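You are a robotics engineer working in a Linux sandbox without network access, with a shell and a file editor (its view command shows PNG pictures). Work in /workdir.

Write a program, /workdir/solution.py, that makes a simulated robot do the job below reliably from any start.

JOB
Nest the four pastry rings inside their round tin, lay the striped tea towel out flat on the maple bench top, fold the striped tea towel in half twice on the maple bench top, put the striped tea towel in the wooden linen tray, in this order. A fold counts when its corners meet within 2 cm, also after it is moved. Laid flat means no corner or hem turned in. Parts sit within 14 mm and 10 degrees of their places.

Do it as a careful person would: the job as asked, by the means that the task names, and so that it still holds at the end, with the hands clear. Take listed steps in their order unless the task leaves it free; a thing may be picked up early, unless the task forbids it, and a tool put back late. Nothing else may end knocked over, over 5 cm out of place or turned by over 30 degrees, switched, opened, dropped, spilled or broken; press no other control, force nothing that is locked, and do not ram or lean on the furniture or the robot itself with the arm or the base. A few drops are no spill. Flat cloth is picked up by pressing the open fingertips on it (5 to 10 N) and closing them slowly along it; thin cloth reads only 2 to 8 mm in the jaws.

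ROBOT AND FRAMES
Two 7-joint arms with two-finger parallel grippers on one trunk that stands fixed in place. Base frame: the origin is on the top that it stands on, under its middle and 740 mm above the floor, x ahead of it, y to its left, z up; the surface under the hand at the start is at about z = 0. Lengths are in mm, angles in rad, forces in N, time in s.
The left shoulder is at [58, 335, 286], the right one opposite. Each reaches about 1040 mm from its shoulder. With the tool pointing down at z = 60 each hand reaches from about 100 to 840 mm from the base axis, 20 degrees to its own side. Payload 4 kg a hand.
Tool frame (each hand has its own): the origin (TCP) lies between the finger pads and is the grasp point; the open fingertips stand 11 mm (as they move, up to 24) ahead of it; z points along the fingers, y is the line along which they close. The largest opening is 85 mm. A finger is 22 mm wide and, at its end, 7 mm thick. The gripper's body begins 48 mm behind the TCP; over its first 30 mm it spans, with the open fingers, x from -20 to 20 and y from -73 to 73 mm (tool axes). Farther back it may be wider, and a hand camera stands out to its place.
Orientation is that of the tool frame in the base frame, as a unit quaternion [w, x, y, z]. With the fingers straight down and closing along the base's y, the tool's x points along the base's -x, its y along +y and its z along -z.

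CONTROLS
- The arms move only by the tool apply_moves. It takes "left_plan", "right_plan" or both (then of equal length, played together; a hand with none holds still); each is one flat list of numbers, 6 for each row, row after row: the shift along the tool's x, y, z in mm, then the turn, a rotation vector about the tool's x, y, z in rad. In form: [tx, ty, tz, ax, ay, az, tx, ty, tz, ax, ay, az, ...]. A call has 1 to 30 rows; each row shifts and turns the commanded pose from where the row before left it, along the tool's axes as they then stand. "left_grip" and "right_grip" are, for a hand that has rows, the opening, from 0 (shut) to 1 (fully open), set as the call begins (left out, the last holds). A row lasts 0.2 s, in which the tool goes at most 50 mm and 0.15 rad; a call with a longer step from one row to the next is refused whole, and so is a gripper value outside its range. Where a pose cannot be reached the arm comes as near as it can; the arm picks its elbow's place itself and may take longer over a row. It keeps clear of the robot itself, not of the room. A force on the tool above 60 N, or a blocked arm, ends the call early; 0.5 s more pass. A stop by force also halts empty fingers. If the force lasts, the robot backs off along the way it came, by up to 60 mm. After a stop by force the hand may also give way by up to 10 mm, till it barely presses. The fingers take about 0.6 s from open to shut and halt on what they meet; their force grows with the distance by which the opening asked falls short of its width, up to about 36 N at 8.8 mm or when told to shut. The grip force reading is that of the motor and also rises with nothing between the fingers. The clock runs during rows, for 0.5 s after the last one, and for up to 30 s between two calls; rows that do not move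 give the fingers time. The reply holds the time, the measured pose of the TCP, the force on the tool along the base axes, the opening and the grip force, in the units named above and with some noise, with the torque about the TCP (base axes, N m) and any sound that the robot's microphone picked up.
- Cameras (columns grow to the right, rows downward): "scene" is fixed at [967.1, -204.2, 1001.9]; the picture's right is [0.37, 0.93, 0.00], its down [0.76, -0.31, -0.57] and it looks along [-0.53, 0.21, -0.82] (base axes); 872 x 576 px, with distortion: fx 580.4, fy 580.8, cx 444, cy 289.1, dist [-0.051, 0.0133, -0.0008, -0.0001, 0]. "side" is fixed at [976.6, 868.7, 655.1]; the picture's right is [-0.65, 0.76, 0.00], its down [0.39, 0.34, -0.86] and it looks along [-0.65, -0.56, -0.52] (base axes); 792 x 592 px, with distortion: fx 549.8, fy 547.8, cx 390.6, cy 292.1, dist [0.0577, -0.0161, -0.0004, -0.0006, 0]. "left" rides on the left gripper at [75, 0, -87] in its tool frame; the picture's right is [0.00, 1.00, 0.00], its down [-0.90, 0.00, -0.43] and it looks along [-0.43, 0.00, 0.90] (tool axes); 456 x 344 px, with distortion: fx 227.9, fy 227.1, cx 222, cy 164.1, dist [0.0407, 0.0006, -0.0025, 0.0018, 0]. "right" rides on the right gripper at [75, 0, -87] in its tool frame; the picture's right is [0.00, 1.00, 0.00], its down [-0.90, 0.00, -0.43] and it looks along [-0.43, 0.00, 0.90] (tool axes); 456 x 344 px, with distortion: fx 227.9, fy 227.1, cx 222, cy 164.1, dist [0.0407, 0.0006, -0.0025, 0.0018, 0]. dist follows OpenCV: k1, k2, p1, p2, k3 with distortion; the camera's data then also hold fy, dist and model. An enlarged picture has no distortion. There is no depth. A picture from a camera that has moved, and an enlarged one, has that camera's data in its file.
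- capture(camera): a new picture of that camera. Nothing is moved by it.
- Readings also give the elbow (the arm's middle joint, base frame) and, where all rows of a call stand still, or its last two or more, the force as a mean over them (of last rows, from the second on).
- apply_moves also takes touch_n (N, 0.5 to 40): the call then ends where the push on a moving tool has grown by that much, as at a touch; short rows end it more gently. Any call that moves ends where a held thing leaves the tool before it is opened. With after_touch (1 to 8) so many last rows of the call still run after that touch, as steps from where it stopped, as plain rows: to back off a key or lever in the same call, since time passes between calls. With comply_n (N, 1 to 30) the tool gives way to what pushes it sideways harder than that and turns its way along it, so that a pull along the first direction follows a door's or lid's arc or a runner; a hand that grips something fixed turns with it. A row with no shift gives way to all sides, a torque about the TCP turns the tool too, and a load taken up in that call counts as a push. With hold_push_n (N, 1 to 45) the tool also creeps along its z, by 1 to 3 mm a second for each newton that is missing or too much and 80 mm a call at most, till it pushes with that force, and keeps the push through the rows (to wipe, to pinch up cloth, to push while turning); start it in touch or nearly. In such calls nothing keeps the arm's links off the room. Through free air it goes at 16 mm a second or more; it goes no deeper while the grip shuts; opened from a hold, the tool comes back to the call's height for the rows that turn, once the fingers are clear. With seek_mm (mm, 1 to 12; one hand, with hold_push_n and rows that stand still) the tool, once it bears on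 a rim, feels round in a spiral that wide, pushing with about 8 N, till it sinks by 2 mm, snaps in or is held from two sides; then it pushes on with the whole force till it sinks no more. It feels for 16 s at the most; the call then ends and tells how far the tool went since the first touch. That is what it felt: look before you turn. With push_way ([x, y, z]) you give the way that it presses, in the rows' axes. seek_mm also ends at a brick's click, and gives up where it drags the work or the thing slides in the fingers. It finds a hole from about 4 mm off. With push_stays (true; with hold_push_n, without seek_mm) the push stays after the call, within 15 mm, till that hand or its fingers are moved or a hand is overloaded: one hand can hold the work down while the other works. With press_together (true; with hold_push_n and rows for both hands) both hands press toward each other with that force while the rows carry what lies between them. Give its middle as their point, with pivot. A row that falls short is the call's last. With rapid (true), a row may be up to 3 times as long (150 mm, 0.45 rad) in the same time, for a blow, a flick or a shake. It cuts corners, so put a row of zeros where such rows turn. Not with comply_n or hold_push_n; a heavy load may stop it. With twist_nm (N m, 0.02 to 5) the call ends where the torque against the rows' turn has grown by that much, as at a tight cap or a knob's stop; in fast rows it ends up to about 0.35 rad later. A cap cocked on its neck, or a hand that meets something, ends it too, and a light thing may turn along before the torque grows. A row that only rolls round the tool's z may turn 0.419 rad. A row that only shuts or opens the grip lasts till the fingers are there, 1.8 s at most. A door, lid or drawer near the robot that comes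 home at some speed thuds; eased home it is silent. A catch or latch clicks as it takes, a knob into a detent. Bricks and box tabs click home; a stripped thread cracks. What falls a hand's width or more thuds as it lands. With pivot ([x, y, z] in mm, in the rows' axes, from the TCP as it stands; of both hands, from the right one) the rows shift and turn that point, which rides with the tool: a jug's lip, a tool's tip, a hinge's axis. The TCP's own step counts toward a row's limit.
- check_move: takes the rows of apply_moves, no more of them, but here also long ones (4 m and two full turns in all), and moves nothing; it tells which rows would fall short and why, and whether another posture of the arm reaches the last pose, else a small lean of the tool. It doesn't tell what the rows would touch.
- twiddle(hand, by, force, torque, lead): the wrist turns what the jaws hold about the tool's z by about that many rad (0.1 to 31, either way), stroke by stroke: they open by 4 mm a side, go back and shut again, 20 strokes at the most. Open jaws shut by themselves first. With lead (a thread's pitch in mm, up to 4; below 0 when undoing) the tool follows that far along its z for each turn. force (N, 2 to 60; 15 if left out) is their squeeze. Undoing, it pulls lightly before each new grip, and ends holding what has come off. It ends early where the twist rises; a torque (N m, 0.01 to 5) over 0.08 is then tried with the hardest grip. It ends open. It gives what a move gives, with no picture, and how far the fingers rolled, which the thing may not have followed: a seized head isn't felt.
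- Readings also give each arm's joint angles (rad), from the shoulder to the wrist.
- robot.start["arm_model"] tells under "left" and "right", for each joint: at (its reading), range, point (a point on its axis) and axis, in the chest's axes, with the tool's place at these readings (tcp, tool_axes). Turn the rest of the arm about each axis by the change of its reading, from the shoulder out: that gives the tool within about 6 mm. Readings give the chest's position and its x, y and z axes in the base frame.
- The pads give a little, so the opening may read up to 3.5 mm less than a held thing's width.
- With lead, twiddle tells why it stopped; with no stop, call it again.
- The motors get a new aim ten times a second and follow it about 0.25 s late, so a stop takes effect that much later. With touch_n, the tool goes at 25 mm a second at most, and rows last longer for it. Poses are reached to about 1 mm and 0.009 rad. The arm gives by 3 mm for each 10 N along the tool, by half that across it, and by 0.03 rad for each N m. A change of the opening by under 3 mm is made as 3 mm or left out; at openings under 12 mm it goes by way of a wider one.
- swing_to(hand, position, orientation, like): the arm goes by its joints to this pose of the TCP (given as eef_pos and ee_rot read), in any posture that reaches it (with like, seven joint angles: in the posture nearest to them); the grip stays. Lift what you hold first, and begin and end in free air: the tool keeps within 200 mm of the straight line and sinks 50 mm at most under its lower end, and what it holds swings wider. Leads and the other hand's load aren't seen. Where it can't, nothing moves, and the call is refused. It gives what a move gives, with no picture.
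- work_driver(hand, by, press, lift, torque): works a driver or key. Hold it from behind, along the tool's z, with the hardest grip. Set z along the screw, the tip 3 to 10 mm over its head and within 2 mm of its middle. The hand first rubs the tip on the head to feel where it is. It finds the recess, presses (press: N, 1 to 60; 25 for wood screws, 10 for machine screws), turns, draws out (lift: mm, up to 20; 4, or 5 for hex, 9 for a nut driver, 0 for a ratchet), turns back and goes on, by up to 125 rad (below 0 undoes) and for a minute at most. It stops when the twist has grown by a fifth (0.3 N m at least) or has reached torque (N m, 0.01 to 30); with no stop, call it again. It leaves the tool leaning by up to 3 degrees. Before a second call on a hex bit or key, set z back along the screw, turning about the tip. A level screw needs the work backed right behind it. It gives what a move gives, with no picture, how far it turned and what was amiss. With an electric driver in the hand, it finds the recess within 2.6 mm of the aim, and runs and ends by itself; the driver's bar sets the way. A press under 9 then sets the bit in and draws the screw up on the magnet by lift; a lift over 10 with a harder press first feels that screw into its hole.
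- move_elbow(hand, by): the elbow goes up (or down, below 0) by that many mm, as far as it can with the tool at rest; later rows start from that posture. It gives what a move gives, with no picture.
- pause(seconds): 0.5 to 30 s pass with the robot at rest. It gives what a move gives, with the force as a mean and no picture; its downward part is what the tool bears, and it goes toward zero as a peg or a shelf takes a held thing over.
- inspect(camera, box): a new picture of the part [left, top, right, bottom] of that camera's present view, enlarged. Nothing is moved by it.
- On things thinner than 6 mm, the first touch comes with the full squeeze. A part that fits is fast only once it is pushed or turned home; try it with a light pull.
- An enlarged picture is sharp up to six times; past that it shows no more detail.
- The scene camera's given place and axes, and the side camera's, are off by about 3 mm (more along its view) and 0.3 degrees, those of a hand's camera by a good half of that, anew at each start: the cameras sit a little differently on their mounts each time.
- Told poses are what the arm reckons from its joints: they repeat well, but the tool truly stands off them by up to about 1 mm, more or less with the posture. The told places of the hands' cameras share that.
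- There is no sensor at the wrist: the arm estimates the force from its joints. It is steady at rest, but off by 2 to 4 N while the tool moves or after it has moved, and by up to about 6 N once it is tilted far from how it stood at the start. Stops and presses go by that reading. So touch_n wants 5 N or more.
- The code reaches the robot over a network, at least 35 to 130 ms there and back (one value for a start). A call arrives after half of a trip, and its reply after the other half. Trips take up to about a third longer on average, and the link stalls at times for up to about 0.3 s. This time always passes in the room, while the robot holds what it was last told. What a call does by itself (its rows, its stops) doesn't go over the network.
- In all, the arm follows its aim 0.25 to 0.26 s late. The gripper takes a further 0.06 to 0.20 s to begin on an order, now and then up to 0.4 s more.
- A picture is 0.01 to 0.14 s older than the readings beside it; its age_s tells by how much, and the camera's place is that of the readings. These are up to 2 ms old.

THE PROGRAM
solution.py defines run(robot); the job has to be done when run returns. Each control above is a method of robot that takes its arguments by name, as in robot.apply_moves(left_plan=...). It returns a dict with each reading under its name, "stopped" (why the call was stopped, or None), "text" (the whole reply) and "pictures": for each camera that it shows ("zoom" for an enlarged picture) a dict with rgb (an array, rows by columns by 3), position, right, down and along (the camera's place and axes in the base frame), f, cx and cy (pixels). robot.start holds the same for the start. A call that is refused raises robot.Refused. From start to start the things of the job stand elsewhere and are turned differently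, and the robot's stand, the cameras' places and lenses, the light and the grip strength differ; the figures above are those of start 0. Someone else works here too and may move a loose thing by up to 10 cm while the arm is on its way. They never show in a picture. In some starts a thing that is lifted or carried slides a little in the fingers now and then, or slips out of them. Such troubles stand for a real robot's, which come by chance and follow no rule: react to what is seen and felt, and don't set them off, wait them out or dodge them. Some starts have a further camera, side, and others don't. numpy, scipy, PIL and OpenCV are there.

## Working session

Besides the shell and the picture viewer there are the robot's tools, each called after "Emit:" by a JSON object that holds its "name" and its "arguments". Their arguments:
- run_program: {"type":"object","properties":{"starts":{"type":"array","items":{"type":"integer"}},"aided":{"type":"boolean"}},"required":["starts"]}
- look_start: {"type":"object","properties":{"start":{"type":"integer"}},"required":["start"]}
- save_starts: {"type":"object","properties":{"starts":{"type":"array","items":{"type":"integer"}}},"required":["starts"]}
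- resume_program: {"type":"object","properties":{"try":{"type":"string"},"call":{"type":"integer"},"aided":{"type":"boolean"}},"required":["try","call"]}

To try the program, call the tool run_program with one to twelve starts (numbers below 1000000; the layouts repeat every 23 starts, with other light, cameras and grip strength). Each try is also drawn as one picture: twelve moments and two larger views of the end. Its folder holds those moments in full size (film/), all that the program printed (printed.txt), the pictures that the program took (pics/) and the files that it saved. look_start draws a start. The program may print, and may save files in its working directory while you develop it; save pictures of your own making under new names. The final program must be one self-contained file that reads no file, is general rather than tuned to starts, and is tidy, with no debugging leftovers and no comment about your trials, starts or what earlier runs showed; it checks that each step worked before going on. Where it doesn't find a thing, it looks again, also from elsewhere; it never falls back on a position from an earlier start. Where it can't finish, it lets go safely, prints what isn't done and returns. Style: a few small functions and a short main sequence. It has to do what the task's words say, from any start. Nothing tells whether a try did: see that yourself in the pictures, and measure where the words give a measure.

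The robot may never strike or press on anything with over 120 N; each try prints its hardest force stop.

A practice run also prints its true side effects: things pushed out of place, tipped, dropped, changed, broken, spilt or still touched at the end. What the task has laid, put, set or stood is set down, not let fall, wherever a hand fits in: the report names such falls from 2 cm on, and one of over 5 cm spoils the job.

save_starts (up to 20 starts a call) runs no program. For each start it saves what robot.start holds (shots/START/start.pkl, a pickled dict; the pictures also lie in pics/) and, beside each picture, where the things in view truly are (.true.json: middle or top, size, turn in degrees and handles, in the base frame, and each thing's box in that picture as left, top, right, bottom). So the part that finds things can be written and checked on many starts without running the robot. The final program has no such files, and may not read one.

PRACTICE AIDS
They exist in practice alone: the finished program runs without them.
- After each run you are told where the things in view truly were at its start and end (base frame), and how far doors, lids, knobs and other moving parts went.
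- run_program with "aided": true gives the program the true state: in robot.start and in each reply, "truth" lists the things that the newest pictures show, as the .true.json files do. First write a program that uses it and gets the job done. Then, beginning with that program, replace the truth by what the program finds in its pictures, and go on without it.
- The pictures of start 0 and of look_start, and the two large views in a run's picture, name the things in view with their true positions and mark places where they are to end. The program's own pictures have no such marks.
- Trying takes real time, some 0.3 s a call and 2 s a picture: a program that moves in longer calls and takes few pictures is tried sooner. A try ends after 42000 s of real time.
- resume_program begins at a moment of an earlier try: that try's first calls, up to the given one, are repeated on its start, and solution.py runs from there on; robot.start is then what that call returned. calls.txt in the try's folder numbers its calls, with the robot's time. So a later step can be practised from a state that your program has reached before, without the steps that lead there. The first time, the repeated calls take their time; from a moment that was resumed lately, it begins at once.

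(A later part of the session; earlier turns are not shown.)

```bash
cd /workdir; ls; wc -l src/*; cat src/10_head.py src/20_vision.py
```

```text
__pycache__
dev
mk.sh
pics
runs
shots
solution.py
src
start0
v
  109 src/10_head.py
  100 src/20_vision.py
  208 src/25_finders.py
  218 src/30_robot.py
  277 src/40_rings.py
   14 src/80_main.py
   59 src/90_debug.py
  985 total
"""Nest four pastry rings in their tin, then spread a tea towel, fold it twice and lay it in the tray.

Lengths are in mm and angles in rad, in the robot's base frame.
"""
from collections import namedtuple
from contextlib import suppress
from itertools import product, takewhile

import cv2
import numpy as np
from scipy import ndimage
from scipy.optimize import least_squares, minimize
from scipy.spatial.transform import Rotation

RINGS = {"red": 30, "yellow": 40, "green": 50, "blue": 60}  # diameters, in the order of nesting
RING_HEIGHT = 28
RIM_INSET = 1.6  # from a ring's outside to the middle of its fluted edge
TIN_DIAMETER, TIN_HEIGHT, TIN_FLOOR = 72, 14, 2.5
BOARD_SIZE, BOARD_HEIGHT = (270, 190), 10
TRAY_SIZE, TRAY_HEIGHT, TRAY_FLOOR = (320, 260), 30, 6
TOWEL_LONG, TOWEL_SHORT = 450, 300
BENCH_FRONT = 577
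HANDS = ("left", "right")
UP = np.array([0.0, 0.0, 1.0])

Pose = namedtuple("Pose", "at axes")
Round = namedtuple("Round", "at axis")  # a ring's middle, or the middle of the tin's rim
Rect = namedtuple("Rect", "at angle size")  # size[0] lies along the angle


class Trouble(Exception):
    """A step did not go as it should."""


# ---------------------------------------------------------------- geometry

def norm(v):
    return np.linalg.norm(v, axis=-1)


def unit(v):
    return np.asarray(v, float) / max(norm(v), 1e-9)


def heading(angle):
    return np.array([np.cos(angle), np.sin(angle)])


def bearing(v):
    return np.arctan2(v[1], v[0])


def across(v):
    return np.array([-v[1], v[0]])


def at_height(xy, z):
    xy = np.asarray(xy, float)[..., :2]
    return np.concatenate([xy, np.full(xy.shape[:-1] + (1,), float(z))], -1)


def turned(vector):
    return Rotation.from_rotvec(vector).as_matrix()


def turn_onto(a, b):
    """The smallest rotation that takes direction a to direction b."""
    normal = np.cross(a, b)
    return turned(unit(normal) * np.arctan2(norm(normal), a @ b))


def tilt(axis):
    return np.arccos(min(abs(axis[2]), 1.0))


def downward(yaw=0.0, pitch=0.0):
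    """Tool axes with the fingers down; at yaw 0 they close along y, with the camera toward the robot."""
    return turned(UP * yaw) @ np.diag([-1.0, 1.0, -1.0]) @ turned([0, pitch, 0])


def circle(centre, axis, radius, count=60):
    angles = np.arange(count) * 2 * np.pi / count
    return centre + radius * at_height(heading(angles).T, 0) @ turn_onto(UP, axis).T


def ball(centre, radius):
    return np.concatenate([circle(centre, axis, radius, 16) for axis in np.eye(3)])


def rect_axes(rect):
    return np.array([heading(rect.angle), across(heading(rect.angle))])


def rect_corners(rect):
    signs = np.array([[1, 1], [-1, 1], [-1, -1], [1, -1]])
    return rect.at + (signs * rect.size / 2) @ rect_axes(rect)


def rect_outline(rect, count=30):
    corners = rect_corners(rect)
    return np.linspace(corners, np.roll(corners, -1, 0), count, endpoint=False).reshape(-1, 2)


def outside_by(rect, points):
    """How far points lie outside a rectangle; below 0 inside it."""
    beyond = np.abs((np.asarray(points)[..., :2] - rect.at) @ rect_axes(rect).T) - np.array(rect.size) / 2
    return norm(np.maximum(beyond, 0)) + np.minimum(beyond.max(-1), 0)


# ---------------------------------------------------------------- pictures

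def project(picture, points):
    rays = np.asarray(points, float) - picture["position"]
    depth = np.maximum(rays @ picture["along"], 1.0)
    x, y = rays @ picture["right"] / depth, rays @ picture["down"] / depth
    if "dist" in picture:
        k1, k2, p1, p2, k3 = picture["dist"]
        r = np.minimum(x * x + y * y, 2.0)
        gain = 1 + r * (k1 + r * (k2 + r * k3))
        x, y = x * gain + 2 * p1 * x * y + p2 * (r + 2 * x * x), y * gain + p1 * (r + 2 * y * y) + 2 * p2 * x * y
    return np.stack([picture["cx"] + picture["f"] * x, picture["cy"] + picture.get("fy", picture["f"]) * y], -1)


def sample(image, pixels, beyond=0.0):
    return ndimage.map_coordinates(image.astype(np.float32, copy=False), [pixels[..., 1], pixels[..., 0]],
                                   output=float, order=1, cval=beyond)


def disc(radius):
    size = 2 * int(round(radius)) + 1
    return cv2.getStructuringElement(cv2.MORPH_ELLIPSE, (size, size))


def morph(mask, operation, radius):
    return cv2.morphologyEx(mask.astype(np.uint8), operation, disc(radius)) > 0


def largest(mask):
    labels, count = ndimage.label(mask)
    return labels == 1 + np.argmax(np.bincount(labels.ravel())[1:]) if count else mask


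def edge_distance(mask):
    """Signed distance in pixels from a mask's edge; below 0 inside it."""
    out, inside = (cv2.distanceTransform(m.astype(np.uint8), cv2.DIST_L2, 5) for m in (~mask, mask))
    return np.where(mask, 0.5 - inside, out - 0.5).clip(-1e3, 1e3)


def tints(rgb, wood):
    """Brightness, red against green and green against blue, as logarithms relative to the bench's wood."""
    logs = np.log(cv2.GaussianBlur(rgb.astype(np.float32), (0, 0), 0.8) / wood + 0.04)
    return logs.mean(-1), logs[..., 0] - logs[..., 1], logs[..., 1] - logs[..., 2]


def colours(rgb, wood):
    _, red, yellow = tints(rgb, wood)
    masks = {"red": red > 0.35,
             "yellow": (yellow > 0.45) & (np.abs(red) < 0.25),
             "green": (red < -0.22) & (yellow > -0.06),
             "blue": yellow < -0.5}
    painted = np.any(list(masks.values()), 0)
    masks["grey"] = (red + yellow < -0.28) & ~painted
    masks["thing"] = masks["grey"] | painted
    return masks


class Plan:
    """What pictures show of a level plane, seen from straight above: rows run along x, columns along y."""

    def __init__(self, pictures, low, high, z=0.0, step=2.0):
        self.low, self.step = np.array(low, float), step
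        self.points = np.stack(np.meshgrid(*(np.arange(a, b, step) for a, b in zip(low, high)), indexing="ij"), -1)
        self.rgb = np.ones(self.points.shape[:2] + (3,), np.float32)
        self.seen = np.zeros(self.points.shape[:2], bool)
        for picture in pictures:
            pixels = project(picture, at_height(self.points, z)).astype(np.float32)
            fresh = (sample(picture["clear"], pixels) > 0.99) & ~self.seen
            rgb = cv2.remap(picture["rgb"], pixels, None, cv2.INTER_LINEAR) / picture["wood"]
            self.rgb[fresh] = rgb[fresh]
            self.seen |= fresh
        self.masks = colours(self.rgb, 1.0)

    def read(self, image, points, beyond=0.0):
        return sample(image, (np.asarray(points)[..., :2] - self.low)[..., ::-1] / self.step, beyond)

    def peak(self, score):
        return self.points[np.unravel_index(np.argmax(score), score.shape)]

    def morph(self, mask, operation, radius):
        return morph(mask, operation, radius / self.step)


def fit_rect(plan, feature, size, near, far):
    """The rectangle along whose outline the feature falls most from `near` inside to `far` outside."""
    def bands(at, angle):
        return [rect_outline(Rect(at, angle, np.add(size, 2 * grow)), 80) for grow in (-near, far)]

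    reach = int(norm(size) / 2 / plan.step) + 10
    found = []
    for angle in np.radians(np.arange(-90, 90, 2)):
        kernel = np.zeros((2 * reach + 1,) * 2, np.float32)
        for band, sign in zip(bands(np.zeros(2), angle), (1, -1)):
            np.add.at(kernel, tuple(np.round(band / plan.step + reach).astype(int).T), sign / len(band))
        score = cv2.filter2D(feature, -1, kernel, borderType=cv2.BORDER_CONSTANT)
        found.append((score.max(), angle, plan.peak(score)))
    score, angle, at = max(found, key=lambda f: f[0])
    return Rect(at, angle, size), score
```

```bash
cd /workdir; cat src/30_robot.py src/80_main.py src/90_debug.py mk.sh
```

```text
# ---------------------------------------------------------------- the robot

SHOULDERS = {"left": np.array([60.0, 330.0, 286.0]), "right": np.array([60.0, -330.0, 286.0])}
CAMERA_IN_TOOL = np.array([75.0, 0.0, -87.0])
PARKED = {"left": np.array([300.0, 640.0, 330.0]), "right": np.array([300.0, -440.0, 400.0])}
MAX_OPENING = 85
TRAVEL_HEIGHT = 120


def tip_length(opening):
    """How far the fingertips stand ahead of the TCP."""
    return np.sqrt(57 ** 2 - (opening / 2 - 5.5) ** 2) - 32.7


def hand_boxes(opening):
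    """The hand as boxes in the tool frame, each with its low and high corner: four of the fingers, body, camera."""
    tip, gap = tip_length(opening), opening / 2
    finger = [([-11, gap, tip - 20], [11, gap + 9, tip]), ([-19, 0.6 * gap, -50], [19, gap + 31, tip - 27])]
    mirrored = [([a[0], -b[1], a[2]], [b[0], -a[1], b[2]]) for a, b in finger]
    return np.array(finger + mirrored + [([-38, -45, -220], [38, 45, -65]), (CAMERA_IN_TOOL - 20, CAMERA_IN_TOOL + 20)])


def clearance(pose, opening, obstacles):
    """The least distance from the hand at this pose to any of these points."""
    local = ((obstacles - pose.at) @ pose.axes)[:, None]
    low, high = hand_boxes(opening).transpose(1, 0, 2)
    beyond = np.maximum(low - local, local - high)
    return (norm(np.maximum(beyond, 0)) + np.minimum(beyond.max(-1), 0)).min(initial=1e3)


def easy_yaw(hand, at, yaw=None, period=np.pi):
    """The yaw in the middle of the wrist's range at a place, or the equivalent of a yaw that is nearest to it."""
    middle = bearing(at[:2] - SHOULDERS[hand][:2]) - np.pi
    return middle if yaw is None else middle + (yaw - middle + period / 2) % period - period / 2


def leaning(lean, yaw):
    """Tool axes at a yaw, leant over by a level rotation vector."""
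    return turned(lean) @ downward(yaw)


def lean_and_yaw(hand, pose):
    lean = turn_onto(-UP, pose.axes[:, 2])
    yaw = bearing(-(lean.T @ pose.axes)[:, 0])
    return Rotation.from_matrix(lean).as_rotvec(), easy_yaw(hand, pose.at, yaw, 2 * np.pi)


def between(hand, a, b, count):
    """Poses along the straight way from a to b, with the wrist turning the way that its range allows."""
    (lean_a, yaw_a), (lean_b, yaw_b) = lean_and_yaw(hand, a), lean_and_yaw(hand, b)
    return [Pose(a.at + (b.at - a.at) * t, leaning(lean_a + (lean_b - lean_a) * t, yaw_a + (yaw_b - yaw_a) * t))
            for t in np.arange(1, count + 1) / count]


def row_count(hand, a, b, step):
    (lean_a, yaw_a), (lean_b, yaw_b) = lean_and_yaw(hand, a), lean_and_yaw(hand, b)
    turn = norm(lean_b - lean_a) + abs(yaw_b - yaw_a)
    return int(np.ceil(max(norm(b.at - a.at) / step, turn / 0.145, 1e-3)))


def as_rows(poses):
    return [float(value) for a, b in zip(poses, poses[1:])
            for value in (*a.axes.T @ (b.at - a.at), *Rotation.from_matrix(a.axes.T @ b.axes).as_rotvec())]


def shifted(pose, shift):
    return Pose(pose.at + shift, pose.axes)


def view_pose(target, distance, yaw):
    """The upright hand pose whose camera has the target in the middle of the view that the fingers leave free."""
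    axes = downward(yaw)
    return Pose(target - axes @ (distance * unit([-0.19, 0, 1]) + CAMERA_IN_TOOL), axes)


def mount_error(picture, pose):
    """How far a hand camera sits from its told place, in the tool frame, by where it sees the open fingers' edges."""
    field = edge_distance(morph(tints(picture["rgb"], picture["wood"])[0] < -0.85, cv2.MORPH_OPEN, 2))
    edges = np.concatenate([np.linspace([7.5, 42.6, 11], [-4.5, 42.6, 11], 8),
                            np.linspace([-10.5, 42.6, 5], [-10.5, 42.6, -13], 8)])
    edges, error = np.concatenate([edges, edges * [1, -1, 1]]), np.zeros(3)
    for softness in (7, 1):
        fit = least_squares(lambda e: sample(field, project(picture, pose.at + (edges - e) @ pose.axes.T), 30),
                            error, loss="cauchy", f_scale=softness)
        error = fit.x
    return error if np.mean(np.abs(fit.fun) < 1.5) > 0.8 else np.zeros(3)


class Bot:
    """The robot's controls in terms of poses in the base frame."""

    def __init__(self, robot):
        self.robot, self.readings, self.wood, self.mounts = robot, robot.start, {}, {}

    def pose(self, hand):
        w, x, y, z = self.readings[hand + "_ee_rot"]
        return Pose(np.array(self.readings[hand + "_eef_pos"], float), Rotation.from_quat([x, y, z, w]).as_matrix())

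    def opening(self, hand):
        return self.readings[hand + "_grip_width"]

    def holds(self, hand):
        return self.readings[hand + "_grasp_force"] > 8 and self.opening(hand) > 0.8

    def send(self, paths, grips=None, **options):
        """Play lists of poses, one row from each to the next; gives the reason if that was stopped."""
        options.update({hand + "_grip": min(opening / MAX_OPENING, 1.0) for hand, opening in (grips or {}).items()})
        for first in range(0, len(next(iter(paths.values()))) - 1, 30):
            plans = {hand + "_plan": as_rows(path[first:first + 31]) for hand, path in paths.items()}
            self.readings = self.robot.apply_moves(**plans, **options)
            if self.readings["stopped"]:
                return self.readings["stopped"]
        return None

    def route(self, ways, step, rest=0):
        """Rows through lists of waypoints, which the hands pass at the same moments."""
        paths = {hand: [self.pose(hand)] for hand in ways}
        for goals in zip(*ways.values()):
            count = max(row_count(hand, paths[hand][-1], goal, step) for hand, goal in zip(ways, goals))
            for hand, goal in zip(ways, goals):
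                paths[hand] += between(hand, paths[hand][-1], goal, count)
        return {hand: path + path[-1:] * rest for hand, path in paths.items()}

    def follow(self, ways, step=48, grips=None, rest=0):
        stopped = self.send(self.route(ways, step, rest), grips)
        if stopped:
            raise Trouble(stopped)
        for hand, way in ways.items():
            if norm(self.pose(hand).at - way[-1].at) > 15:
                raise Trouble(f"the {hand} hand did not get to its goal")

    def move(self, hand, *way, step=48, grip=None, rest=0):
        self.follow({hand: way}, step, None if grip is None else {hand: grip}, rest)

    def feel(self, hand, shift, step):
        """Move slowly until the tool meets something; tells whether it did."""
        stopped = self.send(self.route({hand: [shifted(self.pose(hand), shift)]}, step), touch_n=6)
        if stopped and "as much as was asked" not in stopped:
            raise Trouble(stopped)
        return bool(stopped)

    def grip(self, grips):
        self.send({hand: [self.pose(hand)] * 2 for hand in grips}, grips)

    def rise(self, hands, z):
        low = [hand for hand in hands if self.pose(hand).at[2] < z]
        if low:
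            self.follow({hand: [Pose(at_height(self.pose(hand).at, z), self.pose(hand).axes)] for hand in low})

    def park(self, hands):
        """Raise the hands and take them to their own sides, out of the fixed camera's view of the work."""
        self.rise(hands, TRAVEL_HEIGHT)
        self.follow({hand: [Pose(PARKED[hand], downward(easy_yaw(hand, PARKED[hand])))] for hand in hands},
                    grips={hand: MAX_OPENING for hand in hands})

    def calibrate(self):
        """Have each hand's camera look at its own fingertips against the bare back of the bench."""
        places = {"left": np.array([280.0, 330.0, 220.0]), "right": np.array([240.0, -140.0, 200.0])}
        self.follow({hand: [Pose(at, downward(-np.pi))] for hand, at in places.items()},
                    grips={hand: MAX_OPENING for hand in HANDS}, rest=2)
        for hand in HANDS:
            pose = self.pose(hand)
            tips = pose.at + np.array(list(product((-25, 25), (-55, 55), [11]))) @ pose.axes.T
            self.mounts[hand] = mount_error(self.look(hand, tips), pose)

    def look(self, camera, around=None):
        """A picture, enlarged to what holds these points, with the wood's colour and where no robot is in the way."""
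        if around is None or camera not in self.wood:
            picture = self.annotate(self.robot.capture(camera=camera)["pictures"][camera], camera)
            if around is None:
                return picture
        pixels = project(self.camera_now(camera), around)
        size = self.robot.start["pictures"][camera]["rgb"].shape[1::-1]
        low, high = np.clip(pixels.min(0), 0, np.subtract(size, 30)), np.clip(pixels.max(0), 30, size)
        box = [int(v) for v in (*low, *np.maximum(high, low + 30))]
        return self.annotate(self.robot.inspect(camera=camera, box=box)["pictures"]["zoom"], camera)

    def camera_now(self, camera):
        picture = dict(self.robot.start["pictures"][camera])
        if camera in HANDS:
            then, now = Bot(self.robot).pose(camera), self.pose(camera)
            turn = now.axes @ then.axes.T
            picture.update({axis: turn @ picture[axis] for axis in ("right", "down", "along")},
                           position=now.at + turn @ (picture["position"] - then.at))
        return picture

    def annotate(self, picture, camera):
        if camera in self.mounts:
            picture = dict(picture, position=picture["position"] + self.pose(camera).axes @ self.mounts[camera])
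        picture = dict(picture, clear=(~self.own_body(picture, camera)).astype(np.float32))
        if camera not in self.wood:
            pixels = project(picture, np.array(list(product(range(120, 560, 6), range(-120, 400, 6), [0]))))
            columns, rows = pixels[sample(picture["clear"], pixels) > 0.99].astype(int).T
            rgb = picture["rgb"][rows, columns].astype(np.float32)
            warmth = rgb[:, 0] / (rgb[:, 2] + 1)
            self.wood[camera] = np.median(rgb[warmth > 0.85 * np.percentile(warmth, 70)], 0)
        return dict(picture, wood=self.wood[camera])

    def own_body(self, picture, camera):
        """The pixels that the robot's hands and arms cover."""
        parts = []
        for hand in HANDS:
            pose, shoulder = self.pose(hand), SHOULDERS[hand]
            boxes = hand_boxes(self.opening(hand)) + np.array([[-1.5], [1.5]])
            parts += [pose.at + np.array(list(product(*box.T))) @ pose.axes.T
                      for box in (boxes[:4] if hand == camera else boxes)]
            joints = [at_height(shoulder, 0), shoulder, np.array(self.readings[hand + "_elbow"], float),
                      pose.at - 310 * pose.axes[:, 2], pose.at - 190 * pose.axes[:, 2]]
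            for a, b in list(zip(joints, joints[1:]))[:1 if hand == camera else None]:
                parts.append(np.concatenate([circle(end, unit(b - a), 58, 12) for end in np.linspace(a, b, 8)]))
        parts.append(np.concatenate([circle(z * UP, UP, 60, 12) for z in (0, 120)]))
        covered = np.zeros(picture["rgb"].shape[:2], bool)
        for points in parts:
            ahead = (points - picture["position"]) @ picture["along"] > 0.55 * norm(points - picture["position"])
            covered |= hull_mask(covered.shape, project(picture, points[ahead]))
        return covered


def let_go(bot):
    """Set down whatever the left hand holds, and raise it."""
    if bot.holds("left"):
        with suppress(Trouble):
            bot.feel("left", -bot.pose("left").at[2] * UP, 3)
    bot.grip({"left": bot.opening("left") + 12})
    bot.rise(["left"], TRAVEL_HEIGHT)


def run(robot):
    bot = Bot(robot)
    bot.calibrate()
    bot.park(HANDS)
    nest_rings(bot)


# ================= development only
import builtins, functools, pickle, time, traceback
_log = open('log.txt', 'w'); _S = {'n': 0, 'pics': []}
def _fmt(v):
    if isinstance(v, Round): return f"R({np.round(v.at,1).tolist()} t{np.degrees(tilt(v.axis)):.0f})"
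    if isinstance(v, Pose): return f"P({np.round(v.at).tolist()})"
    if isinstance(v, Rect): return f"Rect({np.round(v.at).tolist()} {np.degrees(v.angle):.1f} {np.round(v.size).tolist()})"
    if isinstance(v, np.ndarray): return str(np.round(v, 1).tolist()) if v.size < 17 else f'arr{v.shape}'
    if isinstance(v, dict): return 'pic' if 'rgb' in v else '{' + ','.join(f'{k}:{_fmt(x)}' for k, x in v.items()) + '}'
    if isinstance(v, (list, tuple)): return '[' + ','.join(map(_fmt, v[:8])) + ']'
    if isinstance(v, (float, np.floating)): return f'{v:.2f}'
    if isinstance(v, (Bot, Plan)): return ''
    return str(v)
def log(*a): builtins.print(f"[{_S['n']}|{_S.get('t',0):.0f}]", *map(_fmt, a), file=_log, flush=True)
def print(*a): log("PRINT", *a)
def _truth(name):
    for o in _S.get('truth', []):
        if name in o['name'] and 'centre' in o:
            if 'own_corners' in o: return {k: v for k, v in o.items() if k not in ('box', 'name', 'corners', 'centre')}
            return o['centre'], o['tilt']
class _Spy:
    def __init__(s, r): s.r = r; s.start = r.start; s.Refused = r.Refused
    def __getattr__(s, name):
        def call(**kw):
            rep = getattr(s.r, name)(**kw); _S['n'] += 1
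            if 't' in rep: _S['t'] = rep['t']
            if rep.get('truth'): _S['truth'] = rep['truth']
            extra = [l for l in rep['text'].split('\n') if not l.startswith(('left_', 'right_', 'chest', 't:', 'left joints', 'right joints'))]
            if name == 'apply_moves':
                log('   mv', *[f"{h[0]}{np.round(rep[h+'_eef_pos']).astype(int).tolist()} F{np.round(rep[h+'_ft_force']).astype(int).tolist()} w{rep[h+'_grip_width']}/{rep[h+'_grasp_force']}" for h in HANDS if h + '_plan' in kw], len(kw.get('left_plan', kw.get('right_plan'))) // 6, *extra)
            elif name not in ('capture', 'inspect'): log('   ', name, *extra)
            return rep
        return call
def _trace(name, truth=None):
    f = globals().get(name)
    if f is None: return
    @functools.wraps(f)
    def g(*a, **k):
        if truth is None: log('>', name, *a)
        try: r = f(*a, **k)
        except Trouble as e: log('! ', name, str(e)); raise
        if truth is not None or r is not None: log('<', name, r, *([] if not truth else ['TRUE', _truth(truth(a))]))
        return r
    globals()[name] = g
_look = Bot.look
def _look2(s, camera, around=None):
    p = _look(s, camera, around)
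    pickle.dump(dict(p, clear=p['clear'].astype(np.uint8), camera=camera, truth=_S.get('truth')), open(f"p{_S['n']:03d}.pkl", 'wb')); return p
Bot.look = _look2
for _n in ('survey_rings', 'level_tin', 'stand_up', 'nest_ring', 'let_go', 'set_down'): _trace(_n)
_trace('fit_tin', lambda a: 'round tin'); _trace('fit_ring', lambda a: a[1] + ' pastry'); _trace('ring_in_tin', lambda a: a[2] + ' pastry'); _trace('mount_error', 0); _trace('slid_down', 0); _trace('fit_level_tin', lambda a: 'round tin'); _trace('lower_into_tin')
_run = run
def run(robot):
    t0 = time.time()
    try: _run(_Spy(robot))
    except Exception: log(traceback.format_exc()); builtins.print(traceback.format_exc().strip().split('\n')[-1][:120])
    log('real', time.time() - t0)
#!/bin/bash
cd /workdir; if [ "$1" = final ]; then cat src/[1-8]*.py > solution.py; else cat src/[1-9]*.py $1 > solution.py; fi; python3 -m py_compile solution.py; date
```

```bash
cd /workdir; cat src/25_finders.py
```

```text
def find_wooden(plan, tint, size, contrast):
    """A wooden rectangle on the bench, told from it by a tint that is higher by about `contrast`."""
    wood = plan.seen & ~plan.morph(plan.masks["thing"], cv2.MORPH_DILATE, 4) & (plan.points[..., 0] < BENCH_FRONT)
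    feature = np.where(wood, np.clip(tint / contrast, -0.5, 1.5) - 0.5, 0).astype(np.float32)
    rect, score = fit_rect(plan, feature, size, 4, 5)
    return rect if score > 0.3 else None


def find_board(pictures):
    plan = Plan(pictures, (120, 100), (620, 800), BOARD_HEIGHT)
    _, red, yellow = tints(plan.rgb, 1.0)
    return find_wooden(plan, red + yellow, BOARD_SIZE, 0.12)


def find_tray(pictures):
    plan = Plan(pictures, (40, -620), (620, 160), TRAY_HEIGHT)
    return find_wooden(plan, tints(plan.rgb, 1.0)[1], TRAY_SIZE, 0.1)


def find_tin(plan):
    """The middle of the one round patch of the tin's size that has grey in it and wood around it."""
    def share(mask, inner, outer):
        span = np.arange(-outer, outer + 1, plan.step)
        radius = np.hypot(*np.meshgrid(span, span))
        kernel = ((radius >= inner) & (radius <= outer)).astype(np.float32)
        return cv2.filter2D(mask.astype(np.float32), -1, kernel / kernel.sum(), borderType=cv2.BORDER_CONSTANT)

    thing, grey = plan.masks["thing"], plan.masks["grey"]
    score = (share(thing, 0, 34) + np.minimum(share(grey, 0, 36), 0.2) - share(grey, 42, 50)
             - 0.3 * share(thing, 38, 46))
    return plan.peak(score) if score.max() > 0.75 else None


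def towel_mask(plan, tin=None):
    """The largest patch of white and blue on the bench."""
    cloth = (plan.masks["grey"] | plan.masks["blue"]) & plan.seen
    if tin is not None:
        cloth &= norm(plan.points - tin[:2]) > TIN_DIAMETER / 2 + 10
    labels, count = ndimage.label(plan.morph(cloth, cv2.MORPH_OPEN, 4))
    if not count:
        return np.zeros_like(cloth)
    blue, white = (ndimage.sum(plan.masks[c], labels, range(1, count + 1)) for c in ("blue", "grey"))
    body = labels == 1 + np.argmax(np.minimum(3 * blue, white))
    return ndimage.binary_fill_holes(cloth & plan.morph(body, cv2.MORPH_DILATE, 6))


def find_ring(plan, colour, towel):
    """The rough middle of a ring; the towel's stripes don't count as the blue one."""
    mask = plan.masks[colour] & plan.seen & (plan.points[..., 0] < BENCH_FRONT + 20)
    if colour == "blue":
        white = plan.morph(plan.masks["grey"] & towel, cv2.MORPH_OPEN, 4)
        mask &= ~plan.morph(white, cv2.MORPH_DILATE, 14)
    radius = RINGS[colour] / 2
    amount = cv2.filter2D(mask.astype(np.float32), -1, disc((radius + 8) / plan.step).astype(np.float32))
    if amount.max() * plan.step ** 2 < 5 * radius:
        return None
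    near = plan.points[mask & (norm(plan.points - plan.peak(amount)) < radius + 14)]
    return np.array(cv2.minEnclosingCircle(near.astype(np.float32))[0])


def hull_mask(shape, pixels):
    mask = np.zeros(shape, np.uint8)
    if len(pixels) > 2:
        cv2.fillConvexPoly(mask, cv2.convexHull(np.round(np.clip(pixels, -3e3, 3e3) * 16).astype(np.int32)), 1, shift=4)
    return mask > 0


def ring_outline(picture, ring, diameter):
    """The points of a ring that bound its silhouette in a picture."""
    camera = picture["position"]
    axis = ring.axis if ring.axis @ (camera - ring.at) > 0 else -ring.axis
    ends = [ring.at + side * axis * RING_HEIGHT / 2 for side in (1, -1)]
    near, far = (circle(end, axis, diameter / 2 - 0.3) for end in ends)
    facing = np.sum((near - ends[0]) * (camera - near), -1) > 0
    sides = [np.linspace(near[i], far[i], 8) for i in np.flatnonzero(facing != np.roll(facing, 1))]
    return np.concatenate([near[~facing], far[facing]] + sides)


def tin_outline(picture, tin, diameter):
    return circle(tin.at, tin.axis, diameter / 2 - 1.0, 90)


def outline_field(picture, mask, outline, margin):
    """The outline's points that are in view, and each pixel's distance in mm from the edge of the mask near them."""
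    scale = norm(outline.mean(0) - picture["position"]) / picture["f"]
    near = edge_distance(hull_mask(mask.shape, project(picture, outline))) * scale < margin
    body = hull_mask(mask.shape, np.argwhere(morph(mask & near, cv2.MORPH_OPEN, 1))[:, ::-1])
    return picture, outline[sample(picture["clear"], project(picture, outline)) > 0.99], edge_distance(body) * scale


def fit_round(views, found, outline_of, diameter):
    """Shift and lean a round thing until its outline lies on those of the masks; also gives the share that does."""
    for margin, softness in ((16, 5.0), (10, 2.0), (4, 0.7), (3, 0.7)):
        start, sides = found, turn_onto(UP, found.axis)[:, :2] / 20
        fields = [outline_field(picture, mask, outline_of(picture, start, diameter), margin) for picture, mask in views]

        def misses(change):
            turn = turned(sides @ change[3:])
            gaps = [sample(field, project(picture, start.at + change[:3] + (points - start.at) @ turn.T), 20.0)
                    for picture, points, field in fields]
            return np.concatenate(gaps + [change * softness * [0.05, 0.05, 0.1, 0.1, 0.1]])

        fit = least_squares(misses, np.zeros(5), loss="cauchy", f_scale=softness, max_nfev=20)
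        found = Round(start.at + fit.x[:3], turned(sides @ fit.x[3:]) @ start.axis)
    agreement = np.sum(np.exp(-fit.fun[:-5] ** 2 / 2)) / max(len(fit.fun) - 5, 25)
    return Round(found.at, found.axis if found.axis[2] >= 0 else -found.axis), agreement


def ring_view(picture, colour, at):
    """A picture with the towel counted as hiding things, and the mask of a ring near this place."""
    masks, light = colours(picture["rgb"], picture["wood"]), tints(picture["rgb"], picture["wood"])[0]
    millimetre = picture["f"] / norm(at - picture["position"])
    white = morph(masks["grey"] & (light > -0.45), cv2.MORPH_OPEN, 3 * millimetre)
    towel = morph(morph(white, cv2.MORPH_CLOSE, 14 * millimetre), cv2.MORPH_DILATE, 3 * millimetre)
    mask = masks[colour] | (masks["grey"] & (light < -0.6) & (colour == "blue"))
    return dict(picture, clear=picture["clear"] * ~towel), mask & ~towel


def ring_top(ring):
    return ring.at + ring.axis * RING_HEIGHT / 2


def rim_shine(picture, mask, at):
    """For each pixel, how much it stands out as a thin bright line within a ring's mask, from 0 to 1."""
    millimetre = picture["f"] / norm(at - picture["position"])
    light = tints(picture["rgb"], picture["wood"])[0]
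    light = np.where(mask, light, -4).astype(np.float32)
    ridge = cv2.morphologyEx(light, cv2.MORPH_TOPHAT, disc(1.5 * millimetre))
    return picture, cv2.GaussianBlur(ridge.clip(0, 0.4) / 0.4, (0, 0), 0.9 * millimetre)


def shine_on(shines, points):
    return np.concatenate([sample(shine, project(picture, points)) for picture, shine in shines], -1)


def fit_rim(views, ring, diameter):
    """Shift and lean a standing ring until its top edge lies on the bright line in the pictures."""
    shines, sides = [rim_shine(*view, ring.at) for view in views], turn_onto(UP, ring.axis)[:, :2] / 20

    def changed(change):
        axis = turned(sides @ change[3:]) @ ring.axis
        return Round(ring_top(ring) + change[:3] - axis * RING_HEIGHT / 2, axis)

    def dullness(change):
        trial = changed(change)
        return -np.sqrt(shine_on(shines, circle(ring_top(trial), trial.axis, diameter / 2 - RIM_INSET, 90)) + 0.1).mean()

    return changed(minimize(dullness, np.zeros(5), method="Powell", options={"xtol": 0.01, "ftol": 1e-5}).x)


def fit_ring(pictures, colour, guesses):
    views = [ring_view(picture, colour, guesses[0].at) for picture in pictures]
    fits = [fit_round(views, guess, ring_outline, RINGS[colour]) for guess in guesses]
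    ring, agreement = max(fits, key=lambda fit: fit[1])
    if agreement < 0.6:
        return None
    return fit_rim(views, ring, RINGS[colour]) if tilt(ring.axis) < 0.8 else ring


def ring_in_tin(pictures, tin, colour):
    """A ring as it stands upright on the tin's floor, if it does."""
    top = tin.at + (TIN_FLOOR - TIN_HEIGHT + RING_HEIGHT) * UP
    shines = [rim_shine(picture, colours(picture["rgb"], picture["wood"])[colour], top) for picture in pictures]
    span = np.arange(-1, 1.01, 0.025) * (TIN_DIAMETER - RINGS[colour]) / 2
    tops = top + at_height(np.array(list(product(span, span))), 0)
    shine = shine_on(shines, tops[:, None] + circle(0 * UP, UP, RINGS[colour] / 2 - RIM_INSET))
    best = np.argmax(np.sqrt(shine + 0.1).mean(-1))
    return Round(tops[best] - RING_HEIGHT / 2 * UP, UP) if np.mean(shine[best] > 0.12) > 0.8 else None


def slid_down(picture, colour, ring):
    """How far a held ring hangs below where it should be, by the near edge of its lower end."""
    foot, radius = ring.at - ring.axis * RING_HEIGHT / 2, RINGS[colour] / 2 - 0.9
    edge = circle(foot, ring.axis, radius)
    edge = edge[(edge - foot) @ unit(at_height(picture["position"] - foot, 0)) > 0.7 * radius]
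    field, drops = edge_distance(colours(picture["rgb"], picture["wood"])[colour]), np.arange(-3, 14, 0.5)
    misses = np.abs(np.median(sample(field, project(picture, edge - drops[:, None, None] * UP), 99), -1))
    return drops[np.argmin(misses)] if misses.min() < 2 else 0.0


def fit_tin(pictures, guess):
    """The empty tin, level or not."""
    views = [(picture, colours(picture["rgb"], picture["wood"])["thing"]) for picture in pictures]
    tin, agreement = fit_round(views, guess, tin_outline, TIN_DIAMETER)
    return tin if agreement > 0.6 else None


def fit_level_tin(picture, near):
    """A level tin by the step in colour at its outer edge, which shows also where it mirrors the rings."""
    layers = tints(picture["rgb"], picture["wood"])
    for reach in (12, 1.5):
        span = np.linspace(-reach, reach, 25)
        middles = near + at_height(np.array(list(product(span, span))), 0)
        inside, outside = (project(picture, middles[:, None] + circle(0 * UP, UP, TIN_DIAMETER / 2 + grow))
                           for grow in (-1.7, 0.3))
        step = sum(np.abs(sample(layer, inside) - sample(layer, outside)) for layer in layers)
        wood = np.abs(sample(layers[1], outside)) + np.abs(sample(layers[2], outside)) < 0.3
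        score = (np.minimum(step, 0.4) / 0.4 * wood).mean(-1)
        near = middles[np.argmax(score)]
    return Round(near, UP) if score.max() > 0.5 else None


def ring_guesses(xy):
    """A ring standing or lying at about this place."""
    axes = [UP] + [at_height(heading(a), 0) for a in np.arange(4) * np.pi / 4]
    return [Round(at_height(xy, 20), axis) for axis in axes]
```

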